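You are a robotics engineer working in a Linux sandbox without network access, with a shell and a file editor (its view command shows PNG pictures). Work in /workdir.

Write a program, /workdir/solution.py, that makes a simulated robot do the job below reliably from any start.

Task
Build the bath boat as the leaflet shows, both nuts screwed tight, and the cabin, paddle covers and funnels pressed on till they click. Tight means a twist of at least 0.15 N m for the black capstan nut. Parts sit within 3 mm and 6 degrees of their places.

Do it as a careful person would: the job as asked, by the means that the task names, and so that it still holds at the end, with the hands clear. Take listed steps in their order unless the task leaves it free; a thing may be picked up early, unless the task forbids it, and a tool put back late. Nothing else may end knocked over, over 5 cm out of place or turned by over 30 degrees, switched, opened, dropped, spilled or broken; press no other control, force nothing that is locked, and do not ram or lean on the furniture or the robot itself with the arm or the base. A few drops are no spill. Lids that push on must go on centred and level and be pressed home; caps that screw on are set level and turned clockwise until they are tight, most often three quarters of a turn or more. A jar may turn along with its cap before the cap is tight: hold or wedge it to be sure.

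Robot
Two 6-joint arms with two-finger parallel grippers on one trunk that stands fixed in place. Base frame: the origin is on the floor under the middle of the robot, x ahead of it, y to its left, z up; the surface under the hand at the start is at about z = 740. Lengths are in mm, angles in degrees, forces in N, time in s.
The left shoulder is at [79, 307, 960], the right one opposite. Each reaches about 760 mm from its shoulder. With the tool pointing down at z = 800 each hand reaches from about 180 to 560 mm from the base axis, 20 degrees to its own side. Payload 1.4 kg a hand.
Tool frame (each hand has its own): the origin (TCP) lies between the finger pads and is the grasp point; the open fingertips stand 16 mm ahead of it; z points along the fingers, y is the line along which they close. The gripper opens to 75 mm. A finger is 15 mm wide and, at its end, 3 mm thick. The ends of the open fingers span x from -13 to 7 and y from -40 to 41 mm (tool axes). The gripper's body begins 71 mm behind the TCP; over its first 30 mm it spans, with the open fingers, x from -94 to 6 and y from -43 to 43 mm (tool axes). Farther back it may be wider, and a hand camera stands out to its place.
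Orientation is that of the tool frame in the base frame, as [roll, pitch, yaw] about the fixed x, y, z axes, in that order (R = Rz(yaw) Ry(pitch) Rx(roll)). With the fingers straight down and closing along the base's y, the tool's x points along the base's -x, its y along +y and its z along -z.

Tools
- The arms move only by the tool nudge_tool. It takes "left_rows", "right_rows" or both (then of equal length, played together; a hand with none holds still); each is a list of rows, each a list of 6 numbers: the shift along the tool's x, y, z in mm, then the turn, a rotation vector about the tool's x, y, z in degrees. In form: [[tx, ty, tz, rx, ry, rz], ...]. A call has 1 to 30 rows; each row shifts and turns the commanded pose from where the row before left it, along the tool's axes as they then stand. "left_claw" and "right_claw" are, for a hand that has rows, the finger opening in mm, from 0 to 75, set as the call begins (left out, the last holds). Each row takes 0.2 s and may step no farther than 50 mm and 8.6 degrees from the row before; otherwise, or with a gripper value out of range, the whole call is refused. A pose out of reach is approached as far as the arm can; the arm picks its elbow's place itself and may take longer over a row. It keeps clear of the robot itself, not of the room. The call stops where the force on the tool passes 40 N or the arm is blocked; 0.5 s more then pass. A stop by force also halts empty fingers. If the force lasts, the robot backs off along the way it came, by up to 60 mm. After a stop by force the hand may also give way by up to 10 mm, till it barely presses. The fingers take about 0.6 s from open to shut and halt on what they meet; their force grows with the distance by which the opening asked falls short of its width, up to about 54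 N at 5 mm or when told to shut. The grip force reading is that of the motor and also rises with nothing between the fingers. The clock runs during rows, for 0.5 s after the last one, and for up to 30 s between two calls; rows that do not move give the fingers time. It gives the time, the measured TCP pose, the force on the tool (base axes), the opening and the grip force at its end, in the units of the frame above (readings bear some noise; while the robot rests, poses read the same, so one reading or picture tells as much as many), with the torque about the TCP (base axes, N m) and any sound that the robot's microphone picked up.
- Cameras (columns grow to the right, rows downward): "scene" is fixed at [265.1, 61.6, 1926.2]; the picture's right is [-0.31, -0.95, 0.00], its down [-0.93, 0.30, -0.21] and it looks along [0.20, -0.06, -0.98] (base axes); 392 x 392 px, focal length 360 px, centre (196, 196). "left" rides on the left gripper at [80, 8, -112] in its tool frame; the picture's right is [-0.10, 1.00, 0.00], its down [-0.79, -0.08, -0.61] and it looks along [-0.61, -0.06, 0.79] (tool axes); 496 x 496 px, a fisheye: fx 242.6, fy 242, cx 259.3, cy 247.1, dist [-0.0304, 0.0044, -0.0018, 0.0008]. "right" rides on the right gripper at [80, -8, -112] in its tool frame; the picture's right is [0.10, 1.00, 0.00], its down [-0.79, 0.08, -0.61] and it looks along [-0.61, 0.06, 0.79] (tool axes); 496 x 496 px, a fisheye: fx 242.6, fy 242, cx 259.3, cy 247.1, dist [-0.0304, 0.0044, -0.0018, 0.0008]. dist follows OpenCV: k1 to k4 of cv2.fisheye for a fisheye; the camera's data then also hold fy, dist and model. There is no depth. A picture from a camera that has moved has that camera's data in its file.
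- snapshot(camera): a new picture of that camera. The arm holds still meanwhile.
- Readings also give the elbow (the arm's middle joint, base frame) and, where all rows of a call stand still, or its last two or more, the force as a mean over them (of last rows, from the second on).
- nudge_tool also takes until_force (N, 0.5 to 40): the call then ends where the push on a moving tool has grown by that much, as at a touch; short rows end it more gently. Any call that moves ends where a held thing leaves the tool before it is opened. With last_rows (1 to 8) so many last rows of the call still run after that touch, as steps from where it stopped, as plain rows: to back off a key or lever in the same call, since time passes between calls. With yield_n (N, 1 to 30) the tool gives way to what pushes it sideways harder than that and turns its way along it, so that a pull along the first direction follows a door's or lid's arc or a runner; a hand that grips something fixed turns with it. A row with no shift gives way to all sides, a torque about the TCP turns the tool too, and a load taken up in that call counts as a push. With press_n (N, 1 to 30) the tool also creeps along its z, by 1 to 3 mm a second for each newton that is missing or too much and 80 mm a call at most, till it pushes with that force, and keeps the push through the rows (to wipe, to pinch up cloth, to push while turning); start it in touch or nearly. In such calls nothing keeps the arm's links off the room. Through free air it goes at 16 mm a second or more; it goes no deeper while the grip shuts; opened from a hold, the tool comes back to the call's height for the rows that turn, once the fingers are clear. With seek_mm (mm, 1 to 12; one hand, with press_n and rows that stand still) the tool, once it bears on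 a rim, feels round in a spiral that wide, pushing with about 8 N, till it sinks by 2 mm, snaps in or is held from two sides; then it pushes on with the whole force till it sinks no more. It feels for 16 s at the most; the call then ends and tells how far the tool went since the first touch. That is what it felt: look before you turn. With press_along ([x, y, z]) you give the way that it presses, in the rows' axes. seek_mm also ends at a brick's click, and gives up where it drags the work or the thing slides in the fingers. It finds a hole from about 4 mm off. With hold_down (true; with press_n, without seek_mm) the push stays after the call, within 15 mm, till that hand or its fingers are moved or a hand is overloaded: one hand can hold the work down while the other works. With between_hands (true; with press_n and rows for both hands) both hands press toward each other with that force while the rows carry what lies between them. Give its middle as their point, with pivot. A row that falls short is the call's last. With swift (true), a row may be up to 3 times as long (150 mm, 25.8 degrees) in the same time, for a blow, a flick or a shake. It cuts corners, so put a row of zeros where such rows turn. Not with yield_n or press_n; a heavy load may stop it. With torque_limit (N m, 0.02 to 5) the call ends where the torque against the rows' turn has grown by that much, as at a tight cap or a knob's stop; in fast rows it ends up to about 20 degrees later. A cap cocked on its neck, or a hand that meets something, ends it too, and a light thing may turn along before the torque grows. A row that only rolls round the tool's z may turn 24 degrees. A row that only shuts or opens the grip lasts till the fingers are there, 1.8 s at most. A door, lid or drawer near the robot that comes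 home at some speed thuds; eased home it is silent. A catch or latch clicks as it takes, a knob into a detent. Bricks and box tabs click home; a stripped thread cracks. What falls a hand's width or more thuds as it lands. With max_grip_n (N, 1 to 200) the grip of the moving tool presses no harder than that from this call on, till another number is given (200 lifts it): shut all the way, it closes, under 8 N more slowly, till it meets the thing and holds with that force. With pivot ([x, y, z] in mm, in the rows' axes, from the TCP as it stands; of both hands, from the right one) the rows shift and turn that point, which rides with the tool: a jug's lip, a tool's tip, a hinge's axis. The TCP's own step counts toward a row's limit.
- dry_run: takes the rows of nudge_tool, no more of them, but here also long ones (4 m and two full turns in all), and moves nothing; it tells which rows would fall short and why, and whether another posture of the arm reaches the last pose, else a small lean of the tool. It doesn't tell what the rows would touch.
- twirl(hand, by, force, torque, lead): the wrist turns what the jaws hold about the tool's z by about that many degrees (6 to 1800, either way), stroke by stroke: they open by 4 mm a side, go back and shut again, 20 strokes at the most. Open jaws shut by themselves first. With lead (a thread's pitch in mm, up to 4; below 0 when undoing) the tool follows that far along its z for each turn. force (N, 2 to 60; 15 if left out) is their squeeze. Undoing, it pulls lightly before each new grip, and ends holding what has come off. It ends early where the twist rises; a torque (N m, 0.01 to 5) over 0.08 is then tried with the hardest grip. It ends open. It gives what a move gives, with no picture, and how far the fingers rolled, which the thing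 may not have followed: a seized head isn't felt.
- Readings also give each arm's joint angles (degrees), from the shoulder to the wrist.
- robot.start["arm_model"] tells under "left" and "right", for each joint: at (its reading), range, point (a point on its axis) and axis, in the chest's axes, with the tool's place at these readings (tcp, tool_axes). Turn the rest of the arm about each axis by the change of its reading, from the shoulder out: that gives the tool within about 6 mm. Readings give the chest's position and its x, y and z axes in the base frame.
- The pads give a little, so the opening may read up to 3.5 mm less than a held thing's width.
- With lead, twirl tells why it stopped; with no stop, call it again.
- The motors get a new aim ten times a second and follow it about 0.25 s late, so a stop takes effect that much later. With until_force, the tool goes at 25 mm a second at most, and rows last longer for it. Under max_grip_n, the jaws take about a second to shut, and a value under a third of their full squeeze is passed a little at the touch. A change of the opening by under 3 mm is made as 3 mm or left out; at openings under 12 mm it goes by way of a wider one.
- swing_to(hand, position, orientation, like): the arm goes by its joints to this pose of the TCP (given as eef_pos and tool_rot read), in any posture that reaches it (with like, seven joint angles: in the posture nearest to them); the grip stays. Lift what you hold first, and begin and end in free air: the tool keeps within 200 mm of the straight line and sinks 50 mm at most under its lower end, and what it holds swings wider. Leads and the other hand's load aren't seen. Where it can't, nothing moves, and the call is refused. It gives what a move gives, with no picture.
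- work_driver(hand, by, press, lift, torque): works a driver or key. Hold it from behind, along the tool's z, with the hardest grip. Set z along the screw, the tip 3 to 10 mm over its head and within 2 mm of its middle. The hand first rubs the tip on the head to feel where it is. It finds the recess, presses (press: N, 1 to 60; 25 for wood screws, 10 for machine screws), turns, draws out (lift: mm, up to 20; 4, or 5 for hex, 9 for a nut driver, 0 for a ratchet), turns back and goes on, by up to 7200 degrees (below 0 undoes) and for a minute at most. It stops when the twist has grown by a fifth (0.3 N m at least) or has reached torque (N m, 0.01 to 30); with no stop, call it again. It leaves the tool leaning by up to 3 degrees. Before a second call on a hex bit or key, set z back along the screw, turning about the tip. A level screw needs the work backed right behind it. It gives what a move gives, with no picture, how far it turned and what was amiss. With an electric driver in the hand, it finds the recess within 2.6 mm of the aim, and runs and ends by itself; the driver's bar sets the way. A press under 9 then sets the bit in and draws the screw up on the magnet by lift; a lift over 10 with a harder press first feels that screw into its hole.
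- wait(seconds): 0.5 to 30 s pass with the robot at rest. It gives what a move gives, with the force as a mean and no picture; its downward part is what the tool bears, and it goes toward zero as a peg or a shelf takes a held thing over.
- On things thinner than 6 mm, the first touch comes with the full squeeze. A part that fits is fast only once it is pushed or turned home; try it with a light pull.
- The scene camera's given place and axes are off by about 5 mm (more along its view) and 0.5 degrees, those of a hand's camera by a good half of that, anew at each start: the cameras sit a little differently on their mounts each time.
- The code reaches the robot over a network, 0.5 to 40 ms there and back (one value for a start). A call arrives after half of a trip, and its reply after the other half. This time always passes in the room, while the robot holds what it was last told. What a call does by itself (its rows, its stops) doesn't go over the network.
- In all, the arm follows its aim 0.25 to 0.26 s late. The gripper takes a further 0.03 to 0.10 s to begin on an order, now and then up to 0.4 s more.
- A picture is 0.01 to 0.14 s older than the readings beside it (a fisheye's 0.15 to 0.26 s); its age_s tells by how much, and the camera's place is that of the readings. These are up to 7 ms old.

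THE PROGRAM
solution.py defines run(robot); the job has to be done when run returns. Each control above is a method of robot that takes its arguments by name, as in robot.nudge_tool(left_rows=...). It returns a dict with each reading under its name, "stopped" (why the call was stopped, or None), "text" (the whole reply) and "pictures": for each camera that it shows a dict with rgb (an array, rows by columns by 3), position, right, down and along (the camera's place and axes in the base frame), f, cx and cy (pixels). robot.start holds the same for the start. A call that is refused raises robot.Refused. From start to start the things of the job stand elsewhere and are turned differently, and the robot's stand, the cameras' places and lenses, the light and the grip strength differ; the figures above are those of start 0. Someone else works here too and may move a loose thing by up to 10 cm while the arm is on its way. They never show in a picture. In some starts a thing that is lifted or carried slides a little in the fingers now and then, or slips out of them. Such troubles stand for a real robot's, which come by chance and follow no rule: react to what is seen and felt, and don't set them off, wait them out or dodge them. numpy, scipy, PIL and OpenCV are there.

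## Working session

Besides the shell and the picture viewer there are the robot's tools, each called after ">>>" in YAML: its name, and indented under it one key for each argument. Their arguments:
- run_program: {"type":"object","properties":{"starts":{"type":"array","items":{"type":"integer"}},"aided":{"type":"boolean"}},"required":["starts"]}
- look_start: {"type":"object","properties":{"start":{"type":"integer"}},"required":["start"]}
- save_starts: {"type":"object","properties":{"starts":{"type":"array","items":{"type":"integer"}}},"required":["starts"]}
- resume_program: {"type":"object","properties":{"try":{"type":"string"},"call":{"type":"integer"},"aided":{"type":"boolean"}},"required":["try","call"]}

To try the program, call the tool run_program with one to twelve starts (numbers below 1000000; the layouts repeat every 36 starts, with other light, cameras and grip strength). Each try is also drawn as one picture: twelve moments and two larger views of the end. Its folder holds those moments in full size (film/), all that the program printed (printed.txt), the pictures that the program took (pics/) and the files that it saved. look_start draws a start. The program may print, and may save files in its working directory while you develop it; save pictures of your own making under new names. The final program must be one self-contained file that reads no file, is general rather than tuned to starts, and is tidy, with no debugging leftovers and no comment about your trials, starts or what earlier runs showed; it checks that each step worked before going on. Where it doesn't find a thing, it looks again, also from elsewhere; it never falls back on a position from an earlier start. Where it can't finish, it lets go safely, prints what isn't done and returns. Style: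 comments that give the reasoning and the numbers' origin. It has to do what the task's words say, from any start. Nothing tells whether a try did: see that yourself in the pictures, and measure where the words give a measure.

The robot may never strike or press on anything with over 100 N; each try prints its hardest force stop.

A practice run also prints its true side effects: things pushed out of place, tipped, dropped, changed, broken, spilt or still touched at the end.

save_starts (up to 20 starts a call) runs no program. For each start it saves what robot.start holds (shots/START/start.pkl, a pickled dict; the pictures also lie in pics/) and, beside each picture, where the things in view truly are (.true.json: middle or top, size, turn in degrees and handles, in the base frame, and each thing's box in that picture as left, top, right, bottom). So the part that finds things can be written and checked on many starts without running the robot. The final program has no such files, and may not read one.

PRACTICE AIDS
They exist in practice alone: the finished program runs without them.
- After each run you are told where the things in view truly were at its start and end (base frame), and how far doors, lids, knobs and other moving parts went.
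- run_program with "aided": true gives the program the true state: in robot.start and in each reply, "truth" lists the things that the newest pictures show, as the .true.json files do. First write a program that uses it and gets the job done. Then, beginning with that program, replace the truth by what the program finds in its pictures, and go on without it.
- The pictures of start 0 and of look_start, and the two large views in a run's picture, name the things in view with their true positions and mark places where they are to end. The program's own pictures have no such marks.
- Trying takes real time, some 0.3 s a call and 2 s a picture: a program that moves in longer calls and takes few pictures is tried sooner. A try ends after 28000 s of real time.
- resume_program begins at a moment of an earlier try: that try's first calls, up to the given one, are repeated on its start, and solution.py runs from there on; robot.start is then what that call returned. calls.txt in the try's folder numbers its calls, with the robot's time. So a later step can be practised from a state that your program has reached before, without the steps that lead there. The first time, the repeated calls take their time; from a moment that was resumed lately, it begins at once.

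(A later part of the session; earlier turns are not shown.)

```bash
cd /workdir && wc -l src/*.py dev/*.py && cat src/a_geometry.py src/b_parts.py
```

```text
   272 src/a_geometry.py
   207 src/b_parts.py
   271 src/c_vision.py
   263 src/d_arm.py
   164 src/e_world.py
   168 src/f_search.py
   105 src/g_motion.py
   240 src/h_plan.py
   293 src/i_hands.py
   215 src/j_job.py
    11 dev/an1.py
    35 dev/armfit.py
    38 dev/boot.py
    10 dev/build.py
    23 dev/cal1.py
    13 dev/cal2.py
    13 dev/cal3.py
    35 dev/cal4.py
    12 dev/cal5.py
     9 dev/cal6.py
     8 dev/cal7.py
     9 dev/cal8.py
    11 dev/cl.py
    46 dev/ds.py
    14 dev/ed.py
    45 dev/harness.py
    16 dev/jq.py
    45 dev/kin.py
    17 dev/lay.py
    24 dev/lens.py
   160 dev/lib.py
    23 dev/lk.py
    16 dev/m2.py
    34 dev/m3.py
    50 dev/m4.py
    47 dev/measure.py
     9 dev/pk.py
    71 dev/shapes_param.py
     8 dev/show.py
    80 dev/spy.py
     9 dev/sub.py
     7 dev/t_a.py
    50 dev/t_acc.py
    26 dev/t_b.py
    22 dev/t_body.py
    31 dev/t_c.py
    32 dev/t_col.py
    14 dev/t_d.py
    17 dev/t_e.py
    11 dev/t_ed.py
    17 dev/t_f.py
    15 dev/t_find.py
    23 dev/t_g.py
    11 dev/t_h.py
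    12 dev/t_i.py
    12 dev/t_j.py
    11 dev/t_k.py
     8 dev/t_l.py
    14 dev/t_m.py
    15 dev/t_mount.py
    20 dev/t_n.py
     4 dev/t_o.py
    24 dev/t_obs.py
    15 dev/t_p.py
    48 dev/t_q.py
    27 dev/t_r.py
     8 dev/t_s.py
    25 dev/t_sc.py
    10 dev/t_show.py
     7 dev/t_t.py
     8 dev/t_top.py
    28 dev/t_u.py
    21 dev/t_world.py
    13 dev/tail_body.py
    25 dev/tail_close.py
    20 dev/tail_id.py
    41 dev/tail_nut.py
    42 dev/tail_nut2.py
    17 dev/tail_steps.py
     7 dev/tail_survey.py
    22 dev/tools.py
    26 dev/vis.py
  3945 total
from itertools import product
from types import SimpleNamespace

import cv2
import numpy as np
from scipy.linalg import eigh
from scipy.spatial.transform import Rotation

# ------------------------------------------------------------------ geometry
# Poses are 4 x 4 matrices in mm. A twist is (shift in mm, rotation vector in degrees).

RAD = np.pi / 180
UP = np.array([0.0, 0.0, 1.0])


def unit(v):
    v = np.asarray(v, float)
    return v / (np.linalg.norm(v, axis=-1, keepdims=True) + 1e-12)


def rot(vector):
    return cv2.Rodrigues(np.asarray(vector, float) * RAD)[0]


def about(axis, angle):
    """Rotation matrices about axis 0, 1 or 2 for any array of angles."""
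    R = np.zeros(np.shape(angle) + (3, 3))
    i, j = (axis + 1) % 3, (axis + 2) % 3
    R[..., axis, axis] = 1
    R[..., i, i] = R[..., j, j] = np.cos(np.multiply(angle, RAD))
    R[..., j, i] = np.sin(np.multiply(angle, RAD))
    R[..., i, j] = -R[..., j, i]
    return R


def rotvec(R):
    return Rotation.from_matrix(R[:3, :3]).as_rotvec(degrees=True)


def frame(R=None, p=(0, 0, 0)):
    R = np.eye(3) if R is None else R[..., :3, :3]
    T = np.zeros(np.broadcast_shapes(R.shape[:-2], np.shape(p)[:-1]) + (4, 4))
    T[..., :3, :3], T[..., :3, 3], T[..., 3, 3] = R, p, 1
    return T


def shift(x=0.0, y=0.0, z=0.0):
    return frame(None, (x, y, z))


def turn(x=0.0, y=0.0, z=0.0):
    return frame(rot((x, y, z)))


def inv(T):
    return frame(T[:3, :3].T, -T[:3, :3].T @ T[:3, 3])


def apply(T, points):
    """Points moved by a pose, or by each of a stack of poses."""
    return np.asarray(points, float) @ np.swapaxes(T[..., :3, :3], -1, -2) + (T[:3, 3] if T.ndim == 2 else T[:, None, :3, 3])


def twisted(T, twist):
    """T, shifted and turned about its own origin along the outer frame's axes."""
    return frame(rot(twist[3:]) @ T[:3, :3], T[:3, 3] + twist[:3])


def twist_to(A, B):
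    return np.r_[B[:3, 3] - A[:3, 3], rotvec(B[:3, :3] @ A[:3, :3].T)]


def lever(offset):
    """Maps a body's twist about one point to its twist about the point that lies offset from it."""
    G = np.eye(6)
    G[:3, 3:] = np.cross(np.eye(3), offset).T * RAD
    return G


def both(R):
    """Turns both halves of a twist into other axes."""
    return np.kron(np.eye(2), R[:3, :3])


def raised(T, height):
    return shift(z=height) @ T


def heading(v):
    return np.degrees(np.arctan2(v[1], v[0]))


def wrap(angle):
    return (angle + 180) % 360 - 180


def angle_between(a, b):
    return np.degrees(np.arccos(np.clip(unit(a) @ unit(b), -1, 1)))


def cross(a, b):
    return np.stack([a[..., 1] * b[..., 2] - a[..., 2] * b[..., 1], a[..., 2] * b[..., 0] - a[..., 0] * b[..., 2],
                     a[..., 0] * b[..., 1] - a[..., 1] * b[..., 0]], -1)


# -------------------------------------------------------------------- shapes

(TABLE, BLUE, BROWN, ORANGE, YELLOW, TEAL, GREEN, RED, PURPLE, WHITE, CREAM, STEEL, BLACK, WOOD, PANE,
 STRIPED, HAND, GLARE, SHADED) = range(19)
PALE = (WHITE, CREAM, STEEL)
UNKNOWN = -1


class Shape:
    """A union of convex solids. A hole cuts the solids that were added before it.

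    Besides the solids (for ray casting) it holds points along its sharp edges and
    along the axes of its round parts, from which the outline in a picture follows.
    """

    def __init__(self, spacing=1.0):
        self.spacing = spacing
        self.solids, self.edges, self.tubes, self.corners = [], [], [], []

    def _along(self, a, b):
        n = max(1, int(round(np.linalg.norm(b - a) / self.spacing)))
        return np.c_[a + np.outer((np.arange(n) + 0.5) / n, b - a), np.tile(unit(b - a), (n, 1))]

    def loft(self, low, high, colour, T=np.eye(4)):
        """The convex solid between two polygons with matching corners."""
        low, high = apply(T, low), apply(T, high)
        middle = np.r_[low, high].mean(0)
        n = len(low)
        faces = [low[:3], high[:3]] + [(low[i - 1], low[i], (high[i - 1] + high[i]) / 2) for i in range(n)]
        planes = []
        for a, b, c in faces:
            normal = unit(np.cross(b - a, c - a))
            normal = normal * np.sign(normal @ (a - middle))
            planes.append(np.r_[normal, normal @ a])
        self.solids.append((np.array(planes), None, colour))
        for i in range(n):
            self.edges += [self._along(low[i - 1], low[i]), self._along(high[i - 1], high[i]),
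                           self._along(low[i], high[i])]
        if colour is not None:
            self.corners += [low, high]
        return self

    def prism(self, outline, z0, z1, colour, T=np.eye(4)):
        return self.loft([(x, y, z0) for x, y in outline], [(x, y, z1) for x, y in outline], colour, T)

    def box(self, x0, x1, y0, y1, z0, z1, colour, T=np.eye(4)):
        return self.prism([(x0, y0), (x1, y0), (x1, y1), (x0, y1)], z0, z1, colour, T)

    def cylinder(self, x, y, radius, z0, z1, colour, T=np.eye(4), outlined=True):
        a, b = apply(T, [(x, y, z0), (x, y, z1)])
        axis = unit(b - a)
        self.solids.append((np.array([np.r_[axis, axis @ b], np.r_[-axis, -axis @ a]]), np.r_[a, axis, radius], colour))
        n = max(12, int(round(2 * np.pi * radius / self.spacing)))
        phi = (np.arange(n) + 0.5) * 2 * np.pi / n
        out = np.c_[np.cos(phi), np.sin(phi), 0 * phi] @ T[:3, :3].T
        if outlined:
            self.edges += [np.c_[end + radius * out, np.cross(axis, out)] for end in (a, b)]
        if colour is not None:
            self.corners += [end + radius * out[::max(1, n // 12)] for end in (a, b)]
            if outlined:
                line = self._along(a, b)
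                self.tubes.append(np.c_[line, np.full(len(line), radius)])
        return self

    def torus(self, radius, thickness, z, colour):
        for angle in range(0, 360, 20):
            self.cylinder(radius, 0, thickness - 0.15, -2.6, 2.6, colour, shift(z=z) @ turn(z=angle) @ turn(x=90), False)
        phi = np.linspace(0, 2 * np.pi, 90, endpoint=False)
        self.tubes.append(np.c_[radius * np.cos(phi), radius * np.sin(phi), 0 * phi + z,
                                -np.sin(phi), np.cos(phi), 0 * phi, 0 * phi + thickness])
        return self

    def finish(self, prune=True):
        self.planes = np.vstack([s[0] for s in self.solids])
        self.first = np.cumsum([0] + [len(s[0]) for s in self.solids[:-1]])
        self.round = [i for i, s in enumerate(self.solids) if s[1] is not None]
        self.axes = np.array([self.solids[i][1] for i in self.round]).reshape(-1, 7)
        self.colours = np.array([UNKNOWN if s[2] is None else s[2] for s in self.solids])
        self.holes = np.flatnonzero(self.colours == UNKNOWN)
        self.corners = np.vstack(self.corners)
        self.low, self.high = self.corners.min(0), self.corners.max(0)
        self.middle = (self.low + self.high) / 2
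        self.radius = np.linalg.norm(self.corners - self.middle, axis=1).max()
        self.tubes = np.vstack(self.tubes) if self.tubes else np.zeros((0, 7))
        self.edges = np.vstack(self.edges) if self.edges else np.zeros((0, 6))
        # Probe round each edge: it is real unless the material there is absent, solid or flat.
        tangent = self.edges[:, 3:]
        u = unit(cross(tangent, np.array([[0.31, 0.53, 0.79]])))
        v = cross(tangent, u)
        ring = np.array([self.material(self.edges[:, :3] + 0.2 * (np.cos(a) * u + np.sin(a) * v))
                         for a in np.arange(16) * np.pi / 8])
        filled = (ring != UNKNOWN).sum(0)
        painted = (np.where(ring == UNKNOWN, 99, ring).min(0) != ring.max(0)) & (filled > 0)
        real = (filled > 0) & (filled < 16) & ((filled != 8) | painted)
        self.concave = (filled > 8) & ~painted
        if prune:
            self.edges, self.concave = self.edges[real], self.concave[real]
        self.real = real
        points = np.vstack([self.corners, self.edges[:, :3], self.tubes[:, :3]])
        self.skeleton = points[np.unique(np.rint(points / 12), axis=0, return_index=True)[1]]   # a point in each 12 mm cube
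        return self

    def material(self, points):
        """The colour at each point, UNKNOWN outside."""
        inside = np.maximum.reduceat(points @ self.planes[:, :3].T - self.planes[:, 3], self.first, axis=1) < 0
        for i, (*a, radius) in zip(self.round, self.axes):
            inside[:, i] &= np.linalg.norm(cross(points - a[:3], np.array([a[3:]])), axis=1) < radius
        last = inside.shape[1] - 1 - np.argmax(inside[:, ::-1], axis=1)
        return np.where(inside.any(1), self.colours[last], UNKNOWN)

    def cast(self, origin, rays, up):
        """Distance to the first surface along each unit ray, and the colour there."""
        slope = rays @ self.planes[:, :3].T
        slope[np.abs(slope) < 1e-9] = 1e-9
        t = (self.planes[:, 3] - self.planes[:, :3] @ origin) / slope
        near = np.maximum.reduceat(np.where(slope < 0, t, 0), self.first, axis=1)
        far = np.minimum.reduceat(np.where(slope > 0, t, np.inf), self.first, axis=1)
        if self.round:
            axis = self.axes[:, 3:6]
            offset = origin - self.axes[:, :3]
            offset = offset - axis * (offset * axis).sum(1, keepdims=True)
            a, b = 1 - (rays @ axis.T) ** 2 + 1e-9, rays @ offset.T
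            disc = b * b - a * ((offset ** 2).sum(1) - self.axes[:, 6] ** 2)
            root = np.sqrt(np.maximum(disc, 0))
            near[:, self.round] = np.maximum(near[:, self.round], (-b - root) / a)
            far[:, self.round] = np.where(disc > 0, np.minimum(far[:, self.round], (-b + root) / a), -1)
        hit = near.copy()
        for h in list(self.holes) * (2 if len(self.holes) > 1 else 1):
            part = hit[:, :h]
            np.copyto(part, far[:, h:h + 1], where=(part >= near[:, h:h + 1] - 1e-6) & (part < far[:, h:h + 1]))
        hit[hit >= far] = np.inf
        hit[:, self.holes] = np.inf
        which = hit.argmin(1)
        distance = hit[np.arange(len(rays)), which]
        # Pale paint shows only where it faces up; elsewhere it takes its colour from the table, and steel can't
        # be told from what is around it. Any face seen at under 11 degrees mirrors something.
        face, colour = t == distance[:, None], self.colours[which]
        lit = (face & (np.sign(slope) * (self.planes[:, :3] @ up) < -0.5)).any(1)
        colour = np.select([(colour == STEEL) & ~lit, (face & (np.abs(slope) < 0.19)).any(1), np.isin(colour, PALE) & ~lit],
                           [UNKNOWN, GLARE, SHADED], colour)
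        return distance, np.where(np.isfinite(distance), colour, UNKNOWN)

    def outline(self, eye, stride=1):
        """Candidate edge points and tangents as seen from eye: sharp edges and the limbs of round parts."""
        centre, tangent, radius = self.tubes[::stride, :3], self.tubes[::stride, 3:6], self.tubes[::stride, 6:]
        to_eye = eye - centre
        to_eye = to_eye - tangent * (to_eye * tangent).sum(1, keepdims=True)
        lean = np.minimum(radius / (np.linalg.norm(to_eye, axis=1, keepdims=True) + 1e-9), 1)
        to_eye = unit(to_eye)
        side = cross(tangent, to_eye) * np.sqrt(1 - lean ** 2)
        limbs = [centre + radius * (lean * to_eye + sign * side) for sign in (1, -1)]
        return (np.vstack([self.edges[::stride, :3]] + limbs), np.vstack([self.edges[::stride, 3:], tangent, tangent]),
                np.r_[self.concave[::stride], np.zeros(2 * len(centre), bool)])


def cast_scene(bodies, rays, up=UP):
    """Ray casting from the camera's origin into bodies, a list of (shape, pose in the camera's frame)."""
    distance, colour, owner = np.full(len(rays), np.inf), np.full(len(rays), UNKNOWN), np.full(len(rays), -1)
    for k, (shape, T) in enumerate(bodies):
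        middle = apply(T, shape.middle)
        close = np.flatnonzero(middle @ middle - np.maximum(rays @ middle, 0) ** 2 < (shape.radius + 1) ** 2)
        if len(close):
            d, c = shape.cast(-T[:3, :3].T @ T[:3, 3], rays[close] @ T[:3, :3], up @ T[:3, :3])
            nearer = d < distance[close]
            i = close[nearer]
            distance[i], colour[i], owner[i] = d[nearer], c[nearer], k
    return distance, colour, owner
from a_geometry import *

# --------------------------------------------------------------------- parts
# All dimensions were measured in close-up pictures. Each part has its origin in the middle of
# its underside (the wheels: on their axle), with x towards the bow and z up as in the finished boat.

PLAN = [(-150, 37), (85, 37), (115, 28), (137.4, 13.8), (150, 0), (137.4, -13.8), (115, -28), (85, -37), (-150, -37)]
INSIDE = [(-146, 33), (84.4, 33), (113.3, 24.3), (134.8, 10.7), (144.6, 0), (134.8, -10.7), (113.3, -24.3), (84.4, -33),
          (-146, -33)]
RIM, DECK, CABIN, ROOF = 39.7, 5.8, 34.0, 5.0   # heights
POSTS, PEGS = (-86.0, 74.0), (-30.0, -2.0)      # x of the hull's threaded posts and of the cabin's pegs
SOCKET = (84.2, 25.0)                           # where the mast stands on the wooden holder

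# A finger's sections: z, x of its back and of its front, thickness.
FINGER = ((16, -5.9, 6.3, 2.7), (-11, -25.9, 6.6, 7.3), (-45.8, -46, 6.7, 21.5), (-57, -65, 9.5, 22.4))


def hull_shape():
    s = Shape(1.5).prism(PLAN, 0, RIM, BLUE).box(-184, -150, -6.6, 6.6, 26, RIM, BLUE).prism(INSIDE, 3.8, RIM, None)
    s.box(-178.3, -153.7, -2.7, 2.7, 26, RIM, None)
    s.box(-13.8, -6.2, 33, 37, 27.7, RIM, None).box(-13.8, -6.2, -37, -33, 27.7, RIM, None)
    s.box(2.7, 59.3, -12.3, 12.3, 3.8, 9.8, BLUE).box(5.2, 56.8, -9.8, 9.8, 3.8, 9.8, None)
    for x in POSTS:
        s.cylinder(x, 0, 6.9, 3.8, 38.9, BLUE).cylinder(x, 0, 3.8, 38.9, 60, BLUE)
    return s.finish()


def deck_shape():
    s = Shape(1.5).prism(PLAN, 0, DECK, BROWN).box(-48.4, 36.4, -15, 15, DECK, 17.6, BROWN)
    s.cylinder(-127, 0, 5.4, DECK, 20.7, BROWN)
    s.cylinder(112, 0, 7.4, DECK, 19.6, BROWN).cylinder(112, 0, 4.1, DECK, 19.6, None)
    for x, y, post in ((-25, 29.5, POSTS[0]), (5, 29.5, POSTS[1])):
        s.cylinder(x, y, 2.9, DECK, 14.2, BROWN).cylinder(x, -y, 2.9, DECK, 14.2, BROWN).cylinder(post, 0, 4.6, 0, DECK, None)
    return s.finish()


def rudder_shape():
    return Shape().box(-11.5, 11.5, -1.4, 1.4, 0, 35.1, YELLOW).box(-13.5, 13.5, -6.4, 6.4, 35.1, 47, YELLOW).finish()


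def wheels_shape():
    s = Shape().cylinder(0, 0, 3, -39, 39, ORANGE, turn(x=90)).cylinder(0, 0, 6.7, -13.8, 13.8, ORANGE, turn(x=90))
    for side in (90, -90):   # the paddles may stand at any angle, so the space they sweep has no set colour
        s.cylinder(0, 0, 23.5, 42.3, 54, GLARE, turn(x=side), False).cylinder(0, 0, 24, 39, 42.3, ORANGE, turn(x=side))
    return s.finish()


def bar_shape():
    return Shape().box(-24.6, 24.6, -8.6, 8.6, 0, 19.5, STEEL).finish()


def nut_shape():
    return Shape().cylinder(0, 0, 13, 0, 19, BLACK).cylinder(0, 0, 4, 0, 19, None).finish()


def cabin_shape():
    s = Shape().box(-47, 47, -19.5, 19.5, 0, CABIN, WHITE).box(-43.7, 43.7, -16.2, 16.2, 0, CABIN - 3, None)
    for x in PEGS:
        s.cylinder(x, 0, 3.8, CABIN, 53, WHITE)
    for x in range(-34, 35, 17):
        for side in (90, -90):
            s.cylinder(0, 0, 3.7, 19.5, 19.8, PANE, shift(x, 0, 23) @ turn(x=side))
    return s.finish()


def cover_shape(colour):
    arch = [(-31, 0), (-25.7, 11), (-11.9, 18.1), (11.9, 18.1), (25.7, 11), (31, 0)]
    return Shape().box(-28, 28, 3.6, 18.3, 0, 16.5, colour).prism(arch, 18.25, -3.6, colour, turn(x=90)).finish()


def roof_shape():
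    s = Shape().box(-53, 53, -24, 24, 0, ROOF, TEAL).box(21.9, 42.1, -10.1, 10.1, ROOF, 15.7, TEAL)
    for x in PEGS:
        s.cylinder(x - 1, 0, 4.6, 0, ROOF, None)
    return s.finish()


def funnel_shape():
    return Shape().cylinder(0, 0, 10.5, 0, 32.3, YELLOW).cylinder(0, 0, 10.5, 32.3, 42, BLACK).cylinder(0, 0, 4.3, 0, 42, None).finish()


def wheelhouse_shape():
    s = Shape().box(-14, 14, -14, 14, 0, 25.5, CREAM).box(-15.5, 15.5, -15.5, 15.5, 25.5, 28, CREAM)
    for angle in range(0, 360, 90):
        s.box(14, 14.3, -9, 9, 12.2, 21.1, PANE, turn(z=angle))
    return s.finish()


def ring_shape():
    return Shape().torus(12.4, 5.1, 5.1, STRIPED).finish()


def mast_shape():
    s = Shape().cylinder(0, 0, 3.5, 0, 72, WHITE).cylinder(0, 0, 8, 45.7, 57, PURPLE)
    return s.cylinder(0, 0, 4.5, 72, 79, YELLOW, outlined=False).finish()


def holder_shape():
    """The wooden stand of the wheels and the mast, with its origin on the table under the wheels."""
    s = Shape(1.5).box(-38, 113, -41, 41, 0, 8, WOOD).box(68, 98, -26, -15, 8, 26, WOOD)
    for y in (-25, 25):
        s.box(-10, 10, y - 3, y + 3, 8, 40, WOOD).box(-4, 4, y - 3, y + 3, 31, 40, None)
    return s.cylinder(*SOCKET, 7.3, 8, 22, WOOD).cylinder(*SOCKET, 4.1, 8, 22, None).finish()


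def hand_shapes(opening):
    """The fingers, and the gripper's body as far as it hides things from the camera."""
    fingers = Shape(1.5)
    for side in (1, -1):
        rings = [[(x, side * (opening / 2 + y), z) for x, y in ((back, 0), (front, 0), (front, thick), (back, thick))]
                 for z, back, front, thick in FINGER]
        for low, high in zip(rings, rings[1:]):
            fingers.loft(low, high, HAND)
    return fingers.finish()


HAND_BODY = Shape(20).box(-94, 9, -62, 62, -240, -54, HAND).finish()


def resting(shape, R):
    """The pose in which a shape, turned by R, lies on the plane z = 0 with its middle over the origin."""
    middle = apply(R, shape.middle)
    return shift(-middle[0], -middle[1], -apply(R, shape.corners)[:, 2].min()) @ R


class Thing:
    """A body with a pose: in the base frame, or in the tool's frame while an arm holds it.

    colours: those that give it away in a picture. rests: the ways it can be laid down.
    folds: how often it looks the same in a turn about its own z (0: round). perch: its height on the holder.
    pinches: where the fingers can take it, as (middle, the axis they close along, width, how poor a hold that is).
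    """

    def __init__(self, name, shape, colours=(), pinches=(), rests=(turn(),), folds=1, perch=0.0):
        self.name, self.shape, self.colours, self.pinches, self.folds = name, shape, colours, pinches, folds
        self.rests = [resting(shape, R) for R in rests]
        self.stands = [raised(resting(shape, turn()), perch)] if perch else self.rests   # how it may be found
        self.symmetries = np.array([turn(z=angle) for angle in np.arange(0, 360, 360 / (folds or 36))])
        if name == 'wheels':
            self.symmetries = np.array([turn(y=angle) @ S for angle in range(0, 360, 15) for S in self.symmetries])
        side = np.sort(shape.high - shape.low)
        self.least = 0.04 * side[1] * side[2] if name in ('mast', 'life ring') else 0.15 * side[0] * side[2]
        self.T, self.holder, self.states, self.lost = None, None, None, False

    def pose(self):
        return self.holder.pose() @ self.T if self.holder else self.T

    def middle(self):
        return apply(self.pose(), self.shape.middle)


def kit():
    X, Y, Z = 0, 1, 2
    on_side = (turn(), turn(x=90), turn(x=-90))
    nut = nut_shape(), [BLACK], [((0, 0, 13), X, 26, 0)]
    funnel = funnel_shape(), [YELLOW], [((0, 0, 31), X, 21.2, 0), ((0, 0, 21), Z, 42, 1)], on_side[:2]
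    cover = [((0, 8, 12), X, 56, 0), ((0, 4, 12), X, 56, 0.4), ((0, 0, 11), Y, 36.5, 0.3)]
    return [
        Thing('hull', hull_shape(), [BLUE], [((x, y, 30), Y, 4, 0) for x in (-26, 6) for y in (-35, 35)]),
        Thing('deck', deck_shape(), [BROWN],
              [((-8, 0, 14), Y, 30, 0)] + [((-10, y, 12.8), X, 35.8, 2) for y in (-29.5, 29.5)]),
        Thing('wheels', wheels_shape(), [ORANGE], [((0, 0, 0), X, 12.8, 0)], folds=2, perch=10),
        Thing('rudder', rudder_shape(), [YELLOW], [((0, 1.7, 42.7), X, 27, 0)], [turn(x=82)], 2),
        Thing('cabin', cabin_shape(), [WHITE], [((0, 0, 28), Y, 39, 0), ((-16, 0, 45), X, 35.6, 1)]
              + [((15, y, CABIN / 2), Z, CABIN, 1) for y in (-14, 14)], on_side),
        Thing('green cover', cover_shape(GREEN), [GREEN], cover),
        Thing('red cover', cover_shape(RED), [RED], cover),
        Thing('roof', roof_shape(), [TEAL], [((31.6, 0, 12), axis, 20.2, 0) for axis in (X, Y)]),
        Thing('first nut', *nut, folds=0),
        Thing('second nut', *nut, folds=0),
        Thing('first funnel', *funnel, folds=0),
        Thing('second funnel', *funnel, folds=0),
        Thing('life ring', ring_shape(), [RED], [((0, 0, 5.1), X, 35, 0)], folds=0),
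        Thing('mast', mast_shape(), [PURPLE], [((0, 0, 51.3), X, 16, 0)], [turn(x=85)], 0, perch=8),
        Thing('ballast bar', bar_shape(), [STEEL], [((0, 0, 15), Y, 17.6, 0), ((0, 0, 15), X, 50, 0.5)], folds=2),
        Thing('wheelhouse', wheelhouse_shape(), [CREAM], [((0, 0, 25), X, 31, 0)], folds=4),
        Thing('holder', holder_shape())]


class Slot:
    """Where a part belongs: its pose on the part below, and how far it slides down to get there.

    A part that clicks has a spot to press on, right over what it clicks onto.
    """

    def __init__(self, part, base, T, depth, spot=None):
        self.part, self.base, self.T, self.depth, self.spot = part, base, T, depth, spot
        self.thread = 7.5 if 'nut' in part else 0   # the last of the way, which has to be screwed


# The leaflet's steps, in its order.
SLOTS = (
    Slot('rudder', 'hull', shift(-166, 0, RIM - 34.6), 34.6),
    Slot('wheels', 'hull', shift(-10, 0, 30.8), 10),
    Slot('ballast bar', 'hull', shift(31, 0, 3.8), 6),
    Slot('deck', 'hull', shift(z=RIM), 20.3),
    Slot('first nut', 'hull', shift(POSTS[0], 0, RIM + DECK), 14.5),
    Slot('second nut', 'hull', shift(POSTS[1], 0, RIM + DECK), 14.5),
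    Slot('cabin', 'deck', shift(-6, 0, DECK), 12, (11, 0, CABIN)),
    Slot('green cover', 'deck', shift(-10, -40.4, DECK), 8.7, (0, 10, 16.5)),
    Slot('red cover', 'deck', shift(-10, 40.4, DECK) @ turn(z=180), 8.7, (0, 10, 16.5)),
    Slot('roof', 'cabin', shift(1, 0, CABIN), 19),
    Slot('first funnel', 'cabin', shift(PEGS[0], 0, CABIN + ROOF), 14, (0, 0, 42)),
    Slot('second funnel', 'cabin', shift(PEGS[1], 0, CABIN + ROOF), 14, (0, 0, 42)),
    Slot('wheelhouse', 'roof', shift(32, 0, ROOF), 11),
    Slot('life ring', 'deck', shift(-127, 0, DECK), 13),
    Slot('mast', 'deck', shift(112, 0, DECK), 14))
```

```bash
cd /workdir && cat src/c_vision.py
```

```text
from a_geometry import *

# -------------------------------------------------------------------- vision

import os; V = eval(os.environ.get('V', '(0.3, 1, 0.1, 0.5)'))
TABLE_Z = 740.0
TABLE_RGB = np.array([170.0, 150.0, 123.0])   # pictures are scaled so that the table has this colour

# Chroma is red - green and blue - green, both over the brightness. Sheen and shade move a paint along
# a line in it. Per colour: that line's two ends, the spread about it, and the range of brightness (table: 1).
PAINT = {
    TABLE: ((0.11, -0.15), (0.25, -0.31), 0.025, (0.45, 1.08)), BLUE: ((-0.08, 0.2), (-0.55, 0.85), 0.09, (0.1, 1.1)),
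    BROWN: ((0.46, -0.37), (0.7, -0.5), 0.05, (0.15, 1.1)), ORANGE: ((0.7, -0.52), (1.1, -0.7), 0.07, (0.25, 1.2)),
    YELLOW: ((0.22, -0.62), (0.42, -0.95), 0.1, (0.3, 1.5)), TEAL: ((-0.35, -0.18), (-0.9, -0.18), 0.07, (0.15, 1.1)),
    GREEN: ((-0.22, -0.42), (-0.72, -0.8), 0.09, (0.15, 1.3)), RED: ((0.7, -0.17), (1.45, -0.15), 0.08, (0.15, 1.2)),
    PURPLE: ((0.3, 0.25), (0.65, 0.95), 0.12, (0.15, 1.1)), WHITE: ((0.03, -0.08), (0.1, -0.13), 0.035, (1.12, 4)),
    CREAM: ((0.03, -0.12), (0.17, -0.3), 0.035, (1.2, 4)), STEEL: ((-0.02, -0.03), (0.08, -0.1), 0.025, (0.85, 4)),
    BLACK: ((0.05, -0.06), (0.2, -0.24), 0.04, (0.0, 0.43)), WOOD: ((0.33, -0.33), (0.48, -0.42), 0.04, (0.25, 1.2)),
    PANE: ((-0.05, -0.02), (-0.4, 0.25), 0.06, (0.1, 0.75)), HAND: ((0.07, -0.08), (0.23, -0.26), 0.04, (0.0, 0.48)),
    SHADED: ((0.02, -0.06), (0.25, -0.31), 0.04, (0.35, 4)),
}
NEUTRAL = PALE + (BLACK, HAND, STRIPED, SHADED)
TONE = np.zeros(SHADED + 2)   # 1: brighter than whatever borders on it, -1: darker
TONE[[WHITE, CREAM]], TONE[[BLACK, HAND, PANE]] = 1, -1


def chroma(rgb):
    light = rgb.mean(-1) + 3
    return (rgb[..., 0] - rgb[..., 1]) / light, (rgb[..., 2] - rgb[..., 1]) / light, light / TABLE_RGB.mean()


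def likeness(features, colour, lenient=False):
    """0 to 1: how well pixels match a colour. Lenient, it lets deep shade pass, and sheen that halves the chroma."""
    if colour == GLARE:
        return np.full(features[0].shape, 0.8)
    if colour == STRIPED:
        return np.maximum(likeness(features, RED, lenient), likeness((*features[:2], features[2] + 0.5), WHITE, lenient))
    u, v, light = features
    if colour == BLACK:   # it may gleam, and is a plain grey then
        light = np.where(u - v < 0.2, np.minimum(light, np.maximum(0.3, light - 0.55)), light)
    (u0, v0), (u1, v1), spread, (darkest, brightest) = PAINT[colour]
    grain = 0.006 / light   # dark pixels are grainier
    if lenient:
        u0, v0, spread, grain = (u0 + 0.06) / 2, (v0 - 0.06) / 2, 1.25 * spread, 2.5 * grain
        darkest, brightest = 0.3 * darkest, 1.4 * brightest
    u, v, du, dv = u - u0, v - v0, u1 - u0, v1 - v0
    along = np.clip((u * du + v * dv) / (du * du + dv * dv), 0, 1)
    off = ((u - along * du) ** 2 + (v - along * dv) ** 2) / (spread + grain) ** 2
    off = off + (np.maximum(np.maximum(darkest - light, light - brightest), 0) / 0.06) ** 2
    return 1 / (1 + off * off / 8)


class Picture:
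    """One picture with its lens. self.T is the camera's pose (x right, y down, z ahead)."""

    def __init__(self, data, usual=TABLE_RGB):
        self.focal = np.array([data['f'], data['fy']], float)
        self.centre = np.array([data['cx'], data['cy']], float)
        self.dist = np.array(data['dist'], float)
        axes = Rotation.from_matrix(np.c_[data['right'], data['down'], data['along']]).as_matrix()
        self.T = frame(axes, data['position'])
        self.raw = np.asarray(data['rgb'])
        self.size = self.raw.shape[0]
        self.table = self.table_colour(usual)
        gain = (TABLE_RGB / self.table).astype(np.float32)
        self.rgb = self.raw * gain
        self.rgb[(self.raw > 248).all(-1)] = 255 * gain.min()   # burnt out, so there is no cast to undo
        self.rgb /= self.lighting()[..., None]
        self.maps = {}

    def table_colour(self, usual):
        """The median colour where the middle of the table is in view: it undoes colour cast and exposure."""
        pixels = np.stack(np.meshgrid(*[np.arange(0, self.size, 5)] * 2), -1).reshape(-1, 2)
        x, y, _ = self.on_plane(pixels, TABLE_Z).T
        rgb = self.raw[pixels[:, 1], pixels[:, 0]].astype(float)
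        u, v, light = chroma(rgb)
        table = (np.abs(x - 460) < 170) & (np.abs(y) < 450) & (np.hypot(u - 0.15, v + 0.2) < 0.15) & (light > 0.5)
        return np.median(rgb[table], axis=0) if table.sum() > 150 else usual

    def lighting(self):
        """How bright the table is round each pixel: this takes out the arm's soft shadow."""
        u, v, light = chroma(cv2.resize(self.rgb, None, fx=0.25, fy=0.25, interpolation=cv2.INTER_AREA))
        weight, local = likeness((u, v, np.minimum(light, 1)), TABLE), 1.0
        for above in (1.5, 1.15, 1.12, 1.12):
            w = (weight * (light < above * local) * (light > 0.72 * local)).astype(np.float32)
            local = (cv2.GaussianBlur(w * light, (0, 0), 6) + 0.02) / (cv2.GaussianBlur(w, (0, 0), 6) + 0.02)
        return cv2.resize(local.astype(np.float32), (self.size, self.size))

    def on_plane(self, pixels, z):
        """Where the rays through these pixels meet a level plane; far off if they don't."""
        rays = self.rays(pixels) @ self.T[:3, :3].T
        return self.T[:3, 3] + rays * ((z - self.T[2, 3]) / np.minimum(rays[..., 2:], -0.02))

    def project(self, X):
        """Pixels of points given in the camera's frame."""
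        r = np.hypot(X[..., 0], X[..., 1]) + 1e-9
        theta = np.arctan2(r, X[..., 2])
        t2, k = np.minimum(theta * theta, 2), self.dist
        return self.centre + self.focal * X[..., :2] * (theta * (1 + t2 * (k[0] + t2 * (k[1] + t2 * (k[2] + t2 * k[3])))) / r)[..., None]

    def rays(self, pixels):
        xy = (np.asarray(pixels, float) - self.centre) / self.focal
        bent = np.linalg.norm(xy, axis=-1, keepdims=True) + 1e-9
        theta, k = bent, self.dist
        for _ in range(5):
            t2 = theta * theta
            theta = bent / (1 + t2 * (k[0] + t2 * (k[1] + t2 * (k[2] + t2 * k[3]))))
        return np.concatenate([xy * np.sin(theta) / bent, np.cos(theta)], -1)

    def shows(self, pixels, margin=5):
        inside = (pixels.min(-1) > margin) & (pixels.max(-1) < self.size - 1 - margin)
        return inside & (np.linalg.norm(pixels - self.centre, axis=-1) < 252 - margin)   # the fisheye's circle

    def sample(self, pixels, image=None):
        flat = pixels.reshape(len(pixels), -1, 2).astype(np.float32)
        image = self.rgb if image is None else image
        values = cv2.remap(image, flat, None, cv2.INTER_LINEAR, borderMode=cv2.BORDER_REPLICATE)
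        return values.reshape(pixels.shape[:-1] + image.shape[2:])

    def likeness(self, colour):
        if colour not in self.maps:
            self.maps[colour] = (255 * likeness(chroma(cv2.GaussianBlur(self.rgb, (0, 0), 0.7)), colour)).astype(np.uint8)
        return self.maps[colour] / np.float32(255)


class Edges:
    """The edge points of a shape that a picture should show, with the colours on both sides."""

    def __init__(self, picture, shape, T, others=(), spacing=1.5):
        scale = picture.focal[0] / max(np.linalg.norm(apply(T, shape.middle)), 90)
        stride = max(1, int(spacing / (scale * shape.spacing)))
        point, tangent, concave = shape.outline(-T[:3, :3].T @ T[:3, 3], stride)
        P = apply(T, point)
        keep = picture.shows(picture.project(P)) & (P[:, 2] > 5)
        bodies = [(shape, T)] + list(others)
        distance = np.linalg.norm(P, axis=1)
        keep[keep] = cast_scene(bodies, unit(P[keep]))[0] > distance[keep] - 0.7
        point, tangent, concave, P, distance = point[keep], tangent[keep], concave[keep], P[keep], distance[keep]
        pixel = picture.project(P)
        along = picture.project(P + 0.1 * tangent @ T[:3, :3].T) - pixel
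        length = np.linalg.norm(along, axis=1) * 10 * shape.spacing * stride
        normal = unit(along)[:, ::-1] * [1, -1]
        probes = picture.rays(np.vstack([pixel + s * normal for s in (-0.25, 0.25, -1.8, 1.8)]))
        depth, colour, owner = (x.reshape(4, -1) for x in cast_scene(bodies, probes, picture.T[2, :3]))
        # Drop points that something nearer borders on, those that aren't on this shape's skin,
        # and creases so close to a border that the picture can't show the two apart.
        keep = ~((owner > 0) & (depth < distance - 2)).any(0) & (owner[:2] == 0).any(0)
        keep &= (colour[0] != colour[1]) | ((colour[2] == colour[0]) & (colour[3] == colour[0]))
        keep &= (colour[0] == colour[1]) | (colour[2] != colour[3])
        solid = (colour != UNKNOWN) & (colour != GLARE) & (owner == 0)
        colour = colour[2:]
        keep &= solid[:2].any(0) & solid[2:].any(0)
        self.point, self.tangent, self.colour = point[keep], tangent[keep], colour[:, keep]
        self.border = (self.colour[0] != self.colour[1]) & (self.colour != GLARE).all(0)
        # A shaded pale face against the table hardly shows, and its own shadow is easily taken for it.
        self.border &= ~((self.colour == SHADED).any(0) & (self.colour == UNKNOWN).any(0))
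        self.hued = self.border & ~np.isin(self.colour, NEUTRAL + (UNKNOWN, PANE)).all(0)
        self.weight = (np.minimum(length, 6) * np.where(concave, 0.25, 1))[keep] * np.where(self.border, 1, 0.6)
        self.place(picture, T)

    def place(self, picture, T):
        P, tangent = apply(T, self.point), self.tangent @ T[:3, :3].T
        self.pixel = picture.project(P)
        self.normal = unit(picture.project(P + 0.1 * tangent) - self.pixel)[:, ::-1] * [1, -1]
        across = unit(cross(P, tangent))
        gain = 10 * ((picture.project(P + 0.1 * across) - self.pixel) * self.normal).sum(1, keepdims=True)
        self.jacobian = gain * np.c_[across, cross(P - T[:3, 3], across) * RAD]

    def search(self, picture, reach):
        """For each point, the offset (px) of the best edge along its normal and a 0 to 1 trust in it."""
        step = 0.5 if reach < 5 else 1.0
        lag = int(round(2 / step))
        s = np.arange(-int(reach / step) - lag, int(reach / step) + lag + 1) * step
        line = self.pixel[:, None] + s[:, None] * self.normal[:, None]
        aside = 0.7 * self.normal[:, None, ::-1] * [1, -1]
        profile = (picture.sample(line + aside) + picture.sample(line - aside)) / 2
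        features = chroma(profile)
        like = np.zeros((2,) + profile.shape[:2])
        for colour in set(self.colour.ravel()) - {UNKNOWN}:
            rows = (self.colour == colour).any(0)
            sure, may = np.zeros_like(like)
            sure[rows], may[rows] = (likeness([f[rows] for f in features], SHADED if colour in PALE else colour, lenient)
                                     for lenient in (False, True))
            for side in (0, 1):
                like[side] += may * (self.colour[side] == colour)[:, None]
                free = (self.colour[side] == UNKNOWN) & (self.colour[1 - side] == colour)
                like[side][free] = 1 - (0.5 if colour in NEUTRAL else 0.85) * sure[free]
        fits = (0.08 + like[0][:, :-2 * lag]) * (0.08 + like[1][:, 2 * lag:])
        tone = ((TONE[self.colour[1]] - TONE[self.colour[0]]) * ~self.hued)[:, None]
        fits *= np.where(tone * (features[2][:, 2 * lag:] - features[2][:, :-2 * lag]) < 0, 0.2, 1)
        if reach < 5:   # gloss may falsify any colour, so close by a sharp edge counts for something anyway
            fits = np.minimum(fits + V[0], 1.1)
        # Shadow and shading scale a colour. The direction in colour space that best tells the two sides
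        # apart (Fisher's) therefore discounts both, and a shadow beside an edge doesn't shift it.
        before, after = profile[:, :-2 * lag], profile[:, 2 * lag:]
        direction = after - before
        spread_a, spread_b = 0.1 * before, 0.1 * after
        noise = 5.0 ** 2
        aa, bb, ab = noise + (spread_a ** 2).sum(-1), noise + (spread_b ** 2).sum(-1), (spread_a * spread_b).sum(-1)
        da, db, det = (direction * spread_a).sum(-1), (direction * spread_b).sum(-1), aa * bb - ab * ab
        direction = (direction - spread_a * ((bb * da - ab * db) / det)[..., None]
                     - spread_b * ((aa * db - ab * da) / det)[..., None]) / noise
        direction /= np.sqrt(np.maximum((direction * (after - before)).sum(-1), 1e-6))[..., None]
        half = max(1, lag // 2)
        slope = profile[:, 2 * half:] - profile[:, :-2 * half]
        n = fits.shape[1]
        left, mid, right = ((slope[:, lag - half + k:lag - half + k + n] * direction).sum(-1) for k in (-1, 0, 1))
        peak = (mid >= left) & (mid > right) & (mid > 0)
        # Shadows and reflections fade in over many pixels: only the slope beyond that 2 px away counts.
        beside = np.pad(slope, ((0, 0), (half, half), (0, 0)), 'edge')
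        sharp = np.maximum(mid - V[1] * np.maximum(np.minimum(*((beside[:, k:k + n] * direction).sum(-1) for k in (0, 2 * lag))), 0), 0)
        strength = np.where(peak, sharp ** 2 / (sharp ** 2 + np.where(self.hued, 1.0, 0.2)[:, None] + V[2] * mid ** 2), 0) * fits
        s = s[lag:-lag]
        best = np.argmax(strength * np.exp(-0.5 * (s / (0.7 * reach)) ** 2), axis=1)
        rows = np.arange(len(best))
        left, mid, right = left[rows, best], mid[rows, best], right[rows, best]
        fraction = np.clip(0.5 * (right - left) / np.maximum(2 * mid - left - right, 1e-6), -0.5, 0.5)
        # Light bleeds into the dark side of an edge: by 0.4 px at full contrast, as parts of known size show.
        before, after = before[rows, best].mean(1), after[rows, best].mean(1)
        return s[best] + step * fraction + 0.4 * (after - before) / (after + before + 1), np.minimum(strength[rows, best], 1)


class Fit:
    """A pose in the camera's frame and its information matrix.

    score is the share of the outline (length, in px) that matched; support is that share among
    the edges which fix the worst direction: long sides that match don't vouch for the ends.
    """

    def __init__(self, T, information=np.zeros((6, 6)), score=0.0, support=0.0, length=0.0):
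        self.T, self.information, self.score, self.support, self.length = T, information, score, support, length


def fit_pose(picture, shape, T, prior, others=(), reaches=(6, 4, 2.5, 2), anchor=None, spacing=1.5):
    """Pull a shape's outline onto the picture's edges. prior is the information that ties it to anchor."""
    anchor = T if anchor is None else anchor
    edges = None
    for k, reach in enumerate(reaches):
        if edges is None or k == len(reaches) - 1 or moved > 1.5:
            edges, moved = Edges(picture, shape, T, others, spacing if reach < 5 else max(spacing, 3)), 0
        else:
            edges.place(picture, T)
        if len(edges.point) < 8:
            return Fit(T)
        offset, trust = edges.search(picture, reach)
        if reach > 5:   # from afar only borders between colours can be told apart
            trust = trust * edges.border
        J, step = edges.jacobian, np.zeros(6)
        for width in np.geomspace(0.6 * reach, max(0.45, 0.18 * reach), 6):
            # Edge errors are about 0.4 px and alike over some 8 px of outline.
            weight = edges.weight * trust / (1 + ((offset - J @ step) / width) ** 2) ** 1.5 / (8 * 0.4 ** 2)
            information = (J.T * weight) @ J
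            step = np.linalg.solve(information + prior + 1e-6 * np.eye(6),
                                   J.T @ (weight * offset) + prior @ twist_to(T, anchor))
        moved += np.abs(J @ step).max()
        T = twisted(T, step)
    allowed = max(0.7, V[3] * picture.focal[0] / np.linalg.norm(apply(T, shape.middle)))   # px; the shapes are good to 0.5 mm
    good = trust * np.exp(-0.5 * ((offset - J @ step) / allowed) ** 2)
    weight = edges.weight * np.where(edges.border, 1, 0.35)
    support = eigh((J.T * weight * good) @ J + 3 * prior, (J.T * weight) @ J + 3 * prior, eigvals_only=True)[0]
    return Fit(T, information, weight @ good / weight.sum(), support, weight.sum())


def search_pose(picture, shape, T, covariance, others=()):
    """fit_pose, searching as widely as the covariance of the expected pose T calls for."""
    edges = Edges(picture, shape, T, others, 6)
    if len(edges.point) < 4:
        return Fit(T)
    reach = min(2.5 * np.sqrt(((edges.jacobian @ covariance) * edges.jacobian).sum(1).max()), 40)
    reaches = [r for r in (32, 20, 12, 7, 4.5) if r < 1.5 * reach] + [3, 2, 2]
    return fit_pose(picture, shape, T, np.linalg.inv(covariance), others, reaches)
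```

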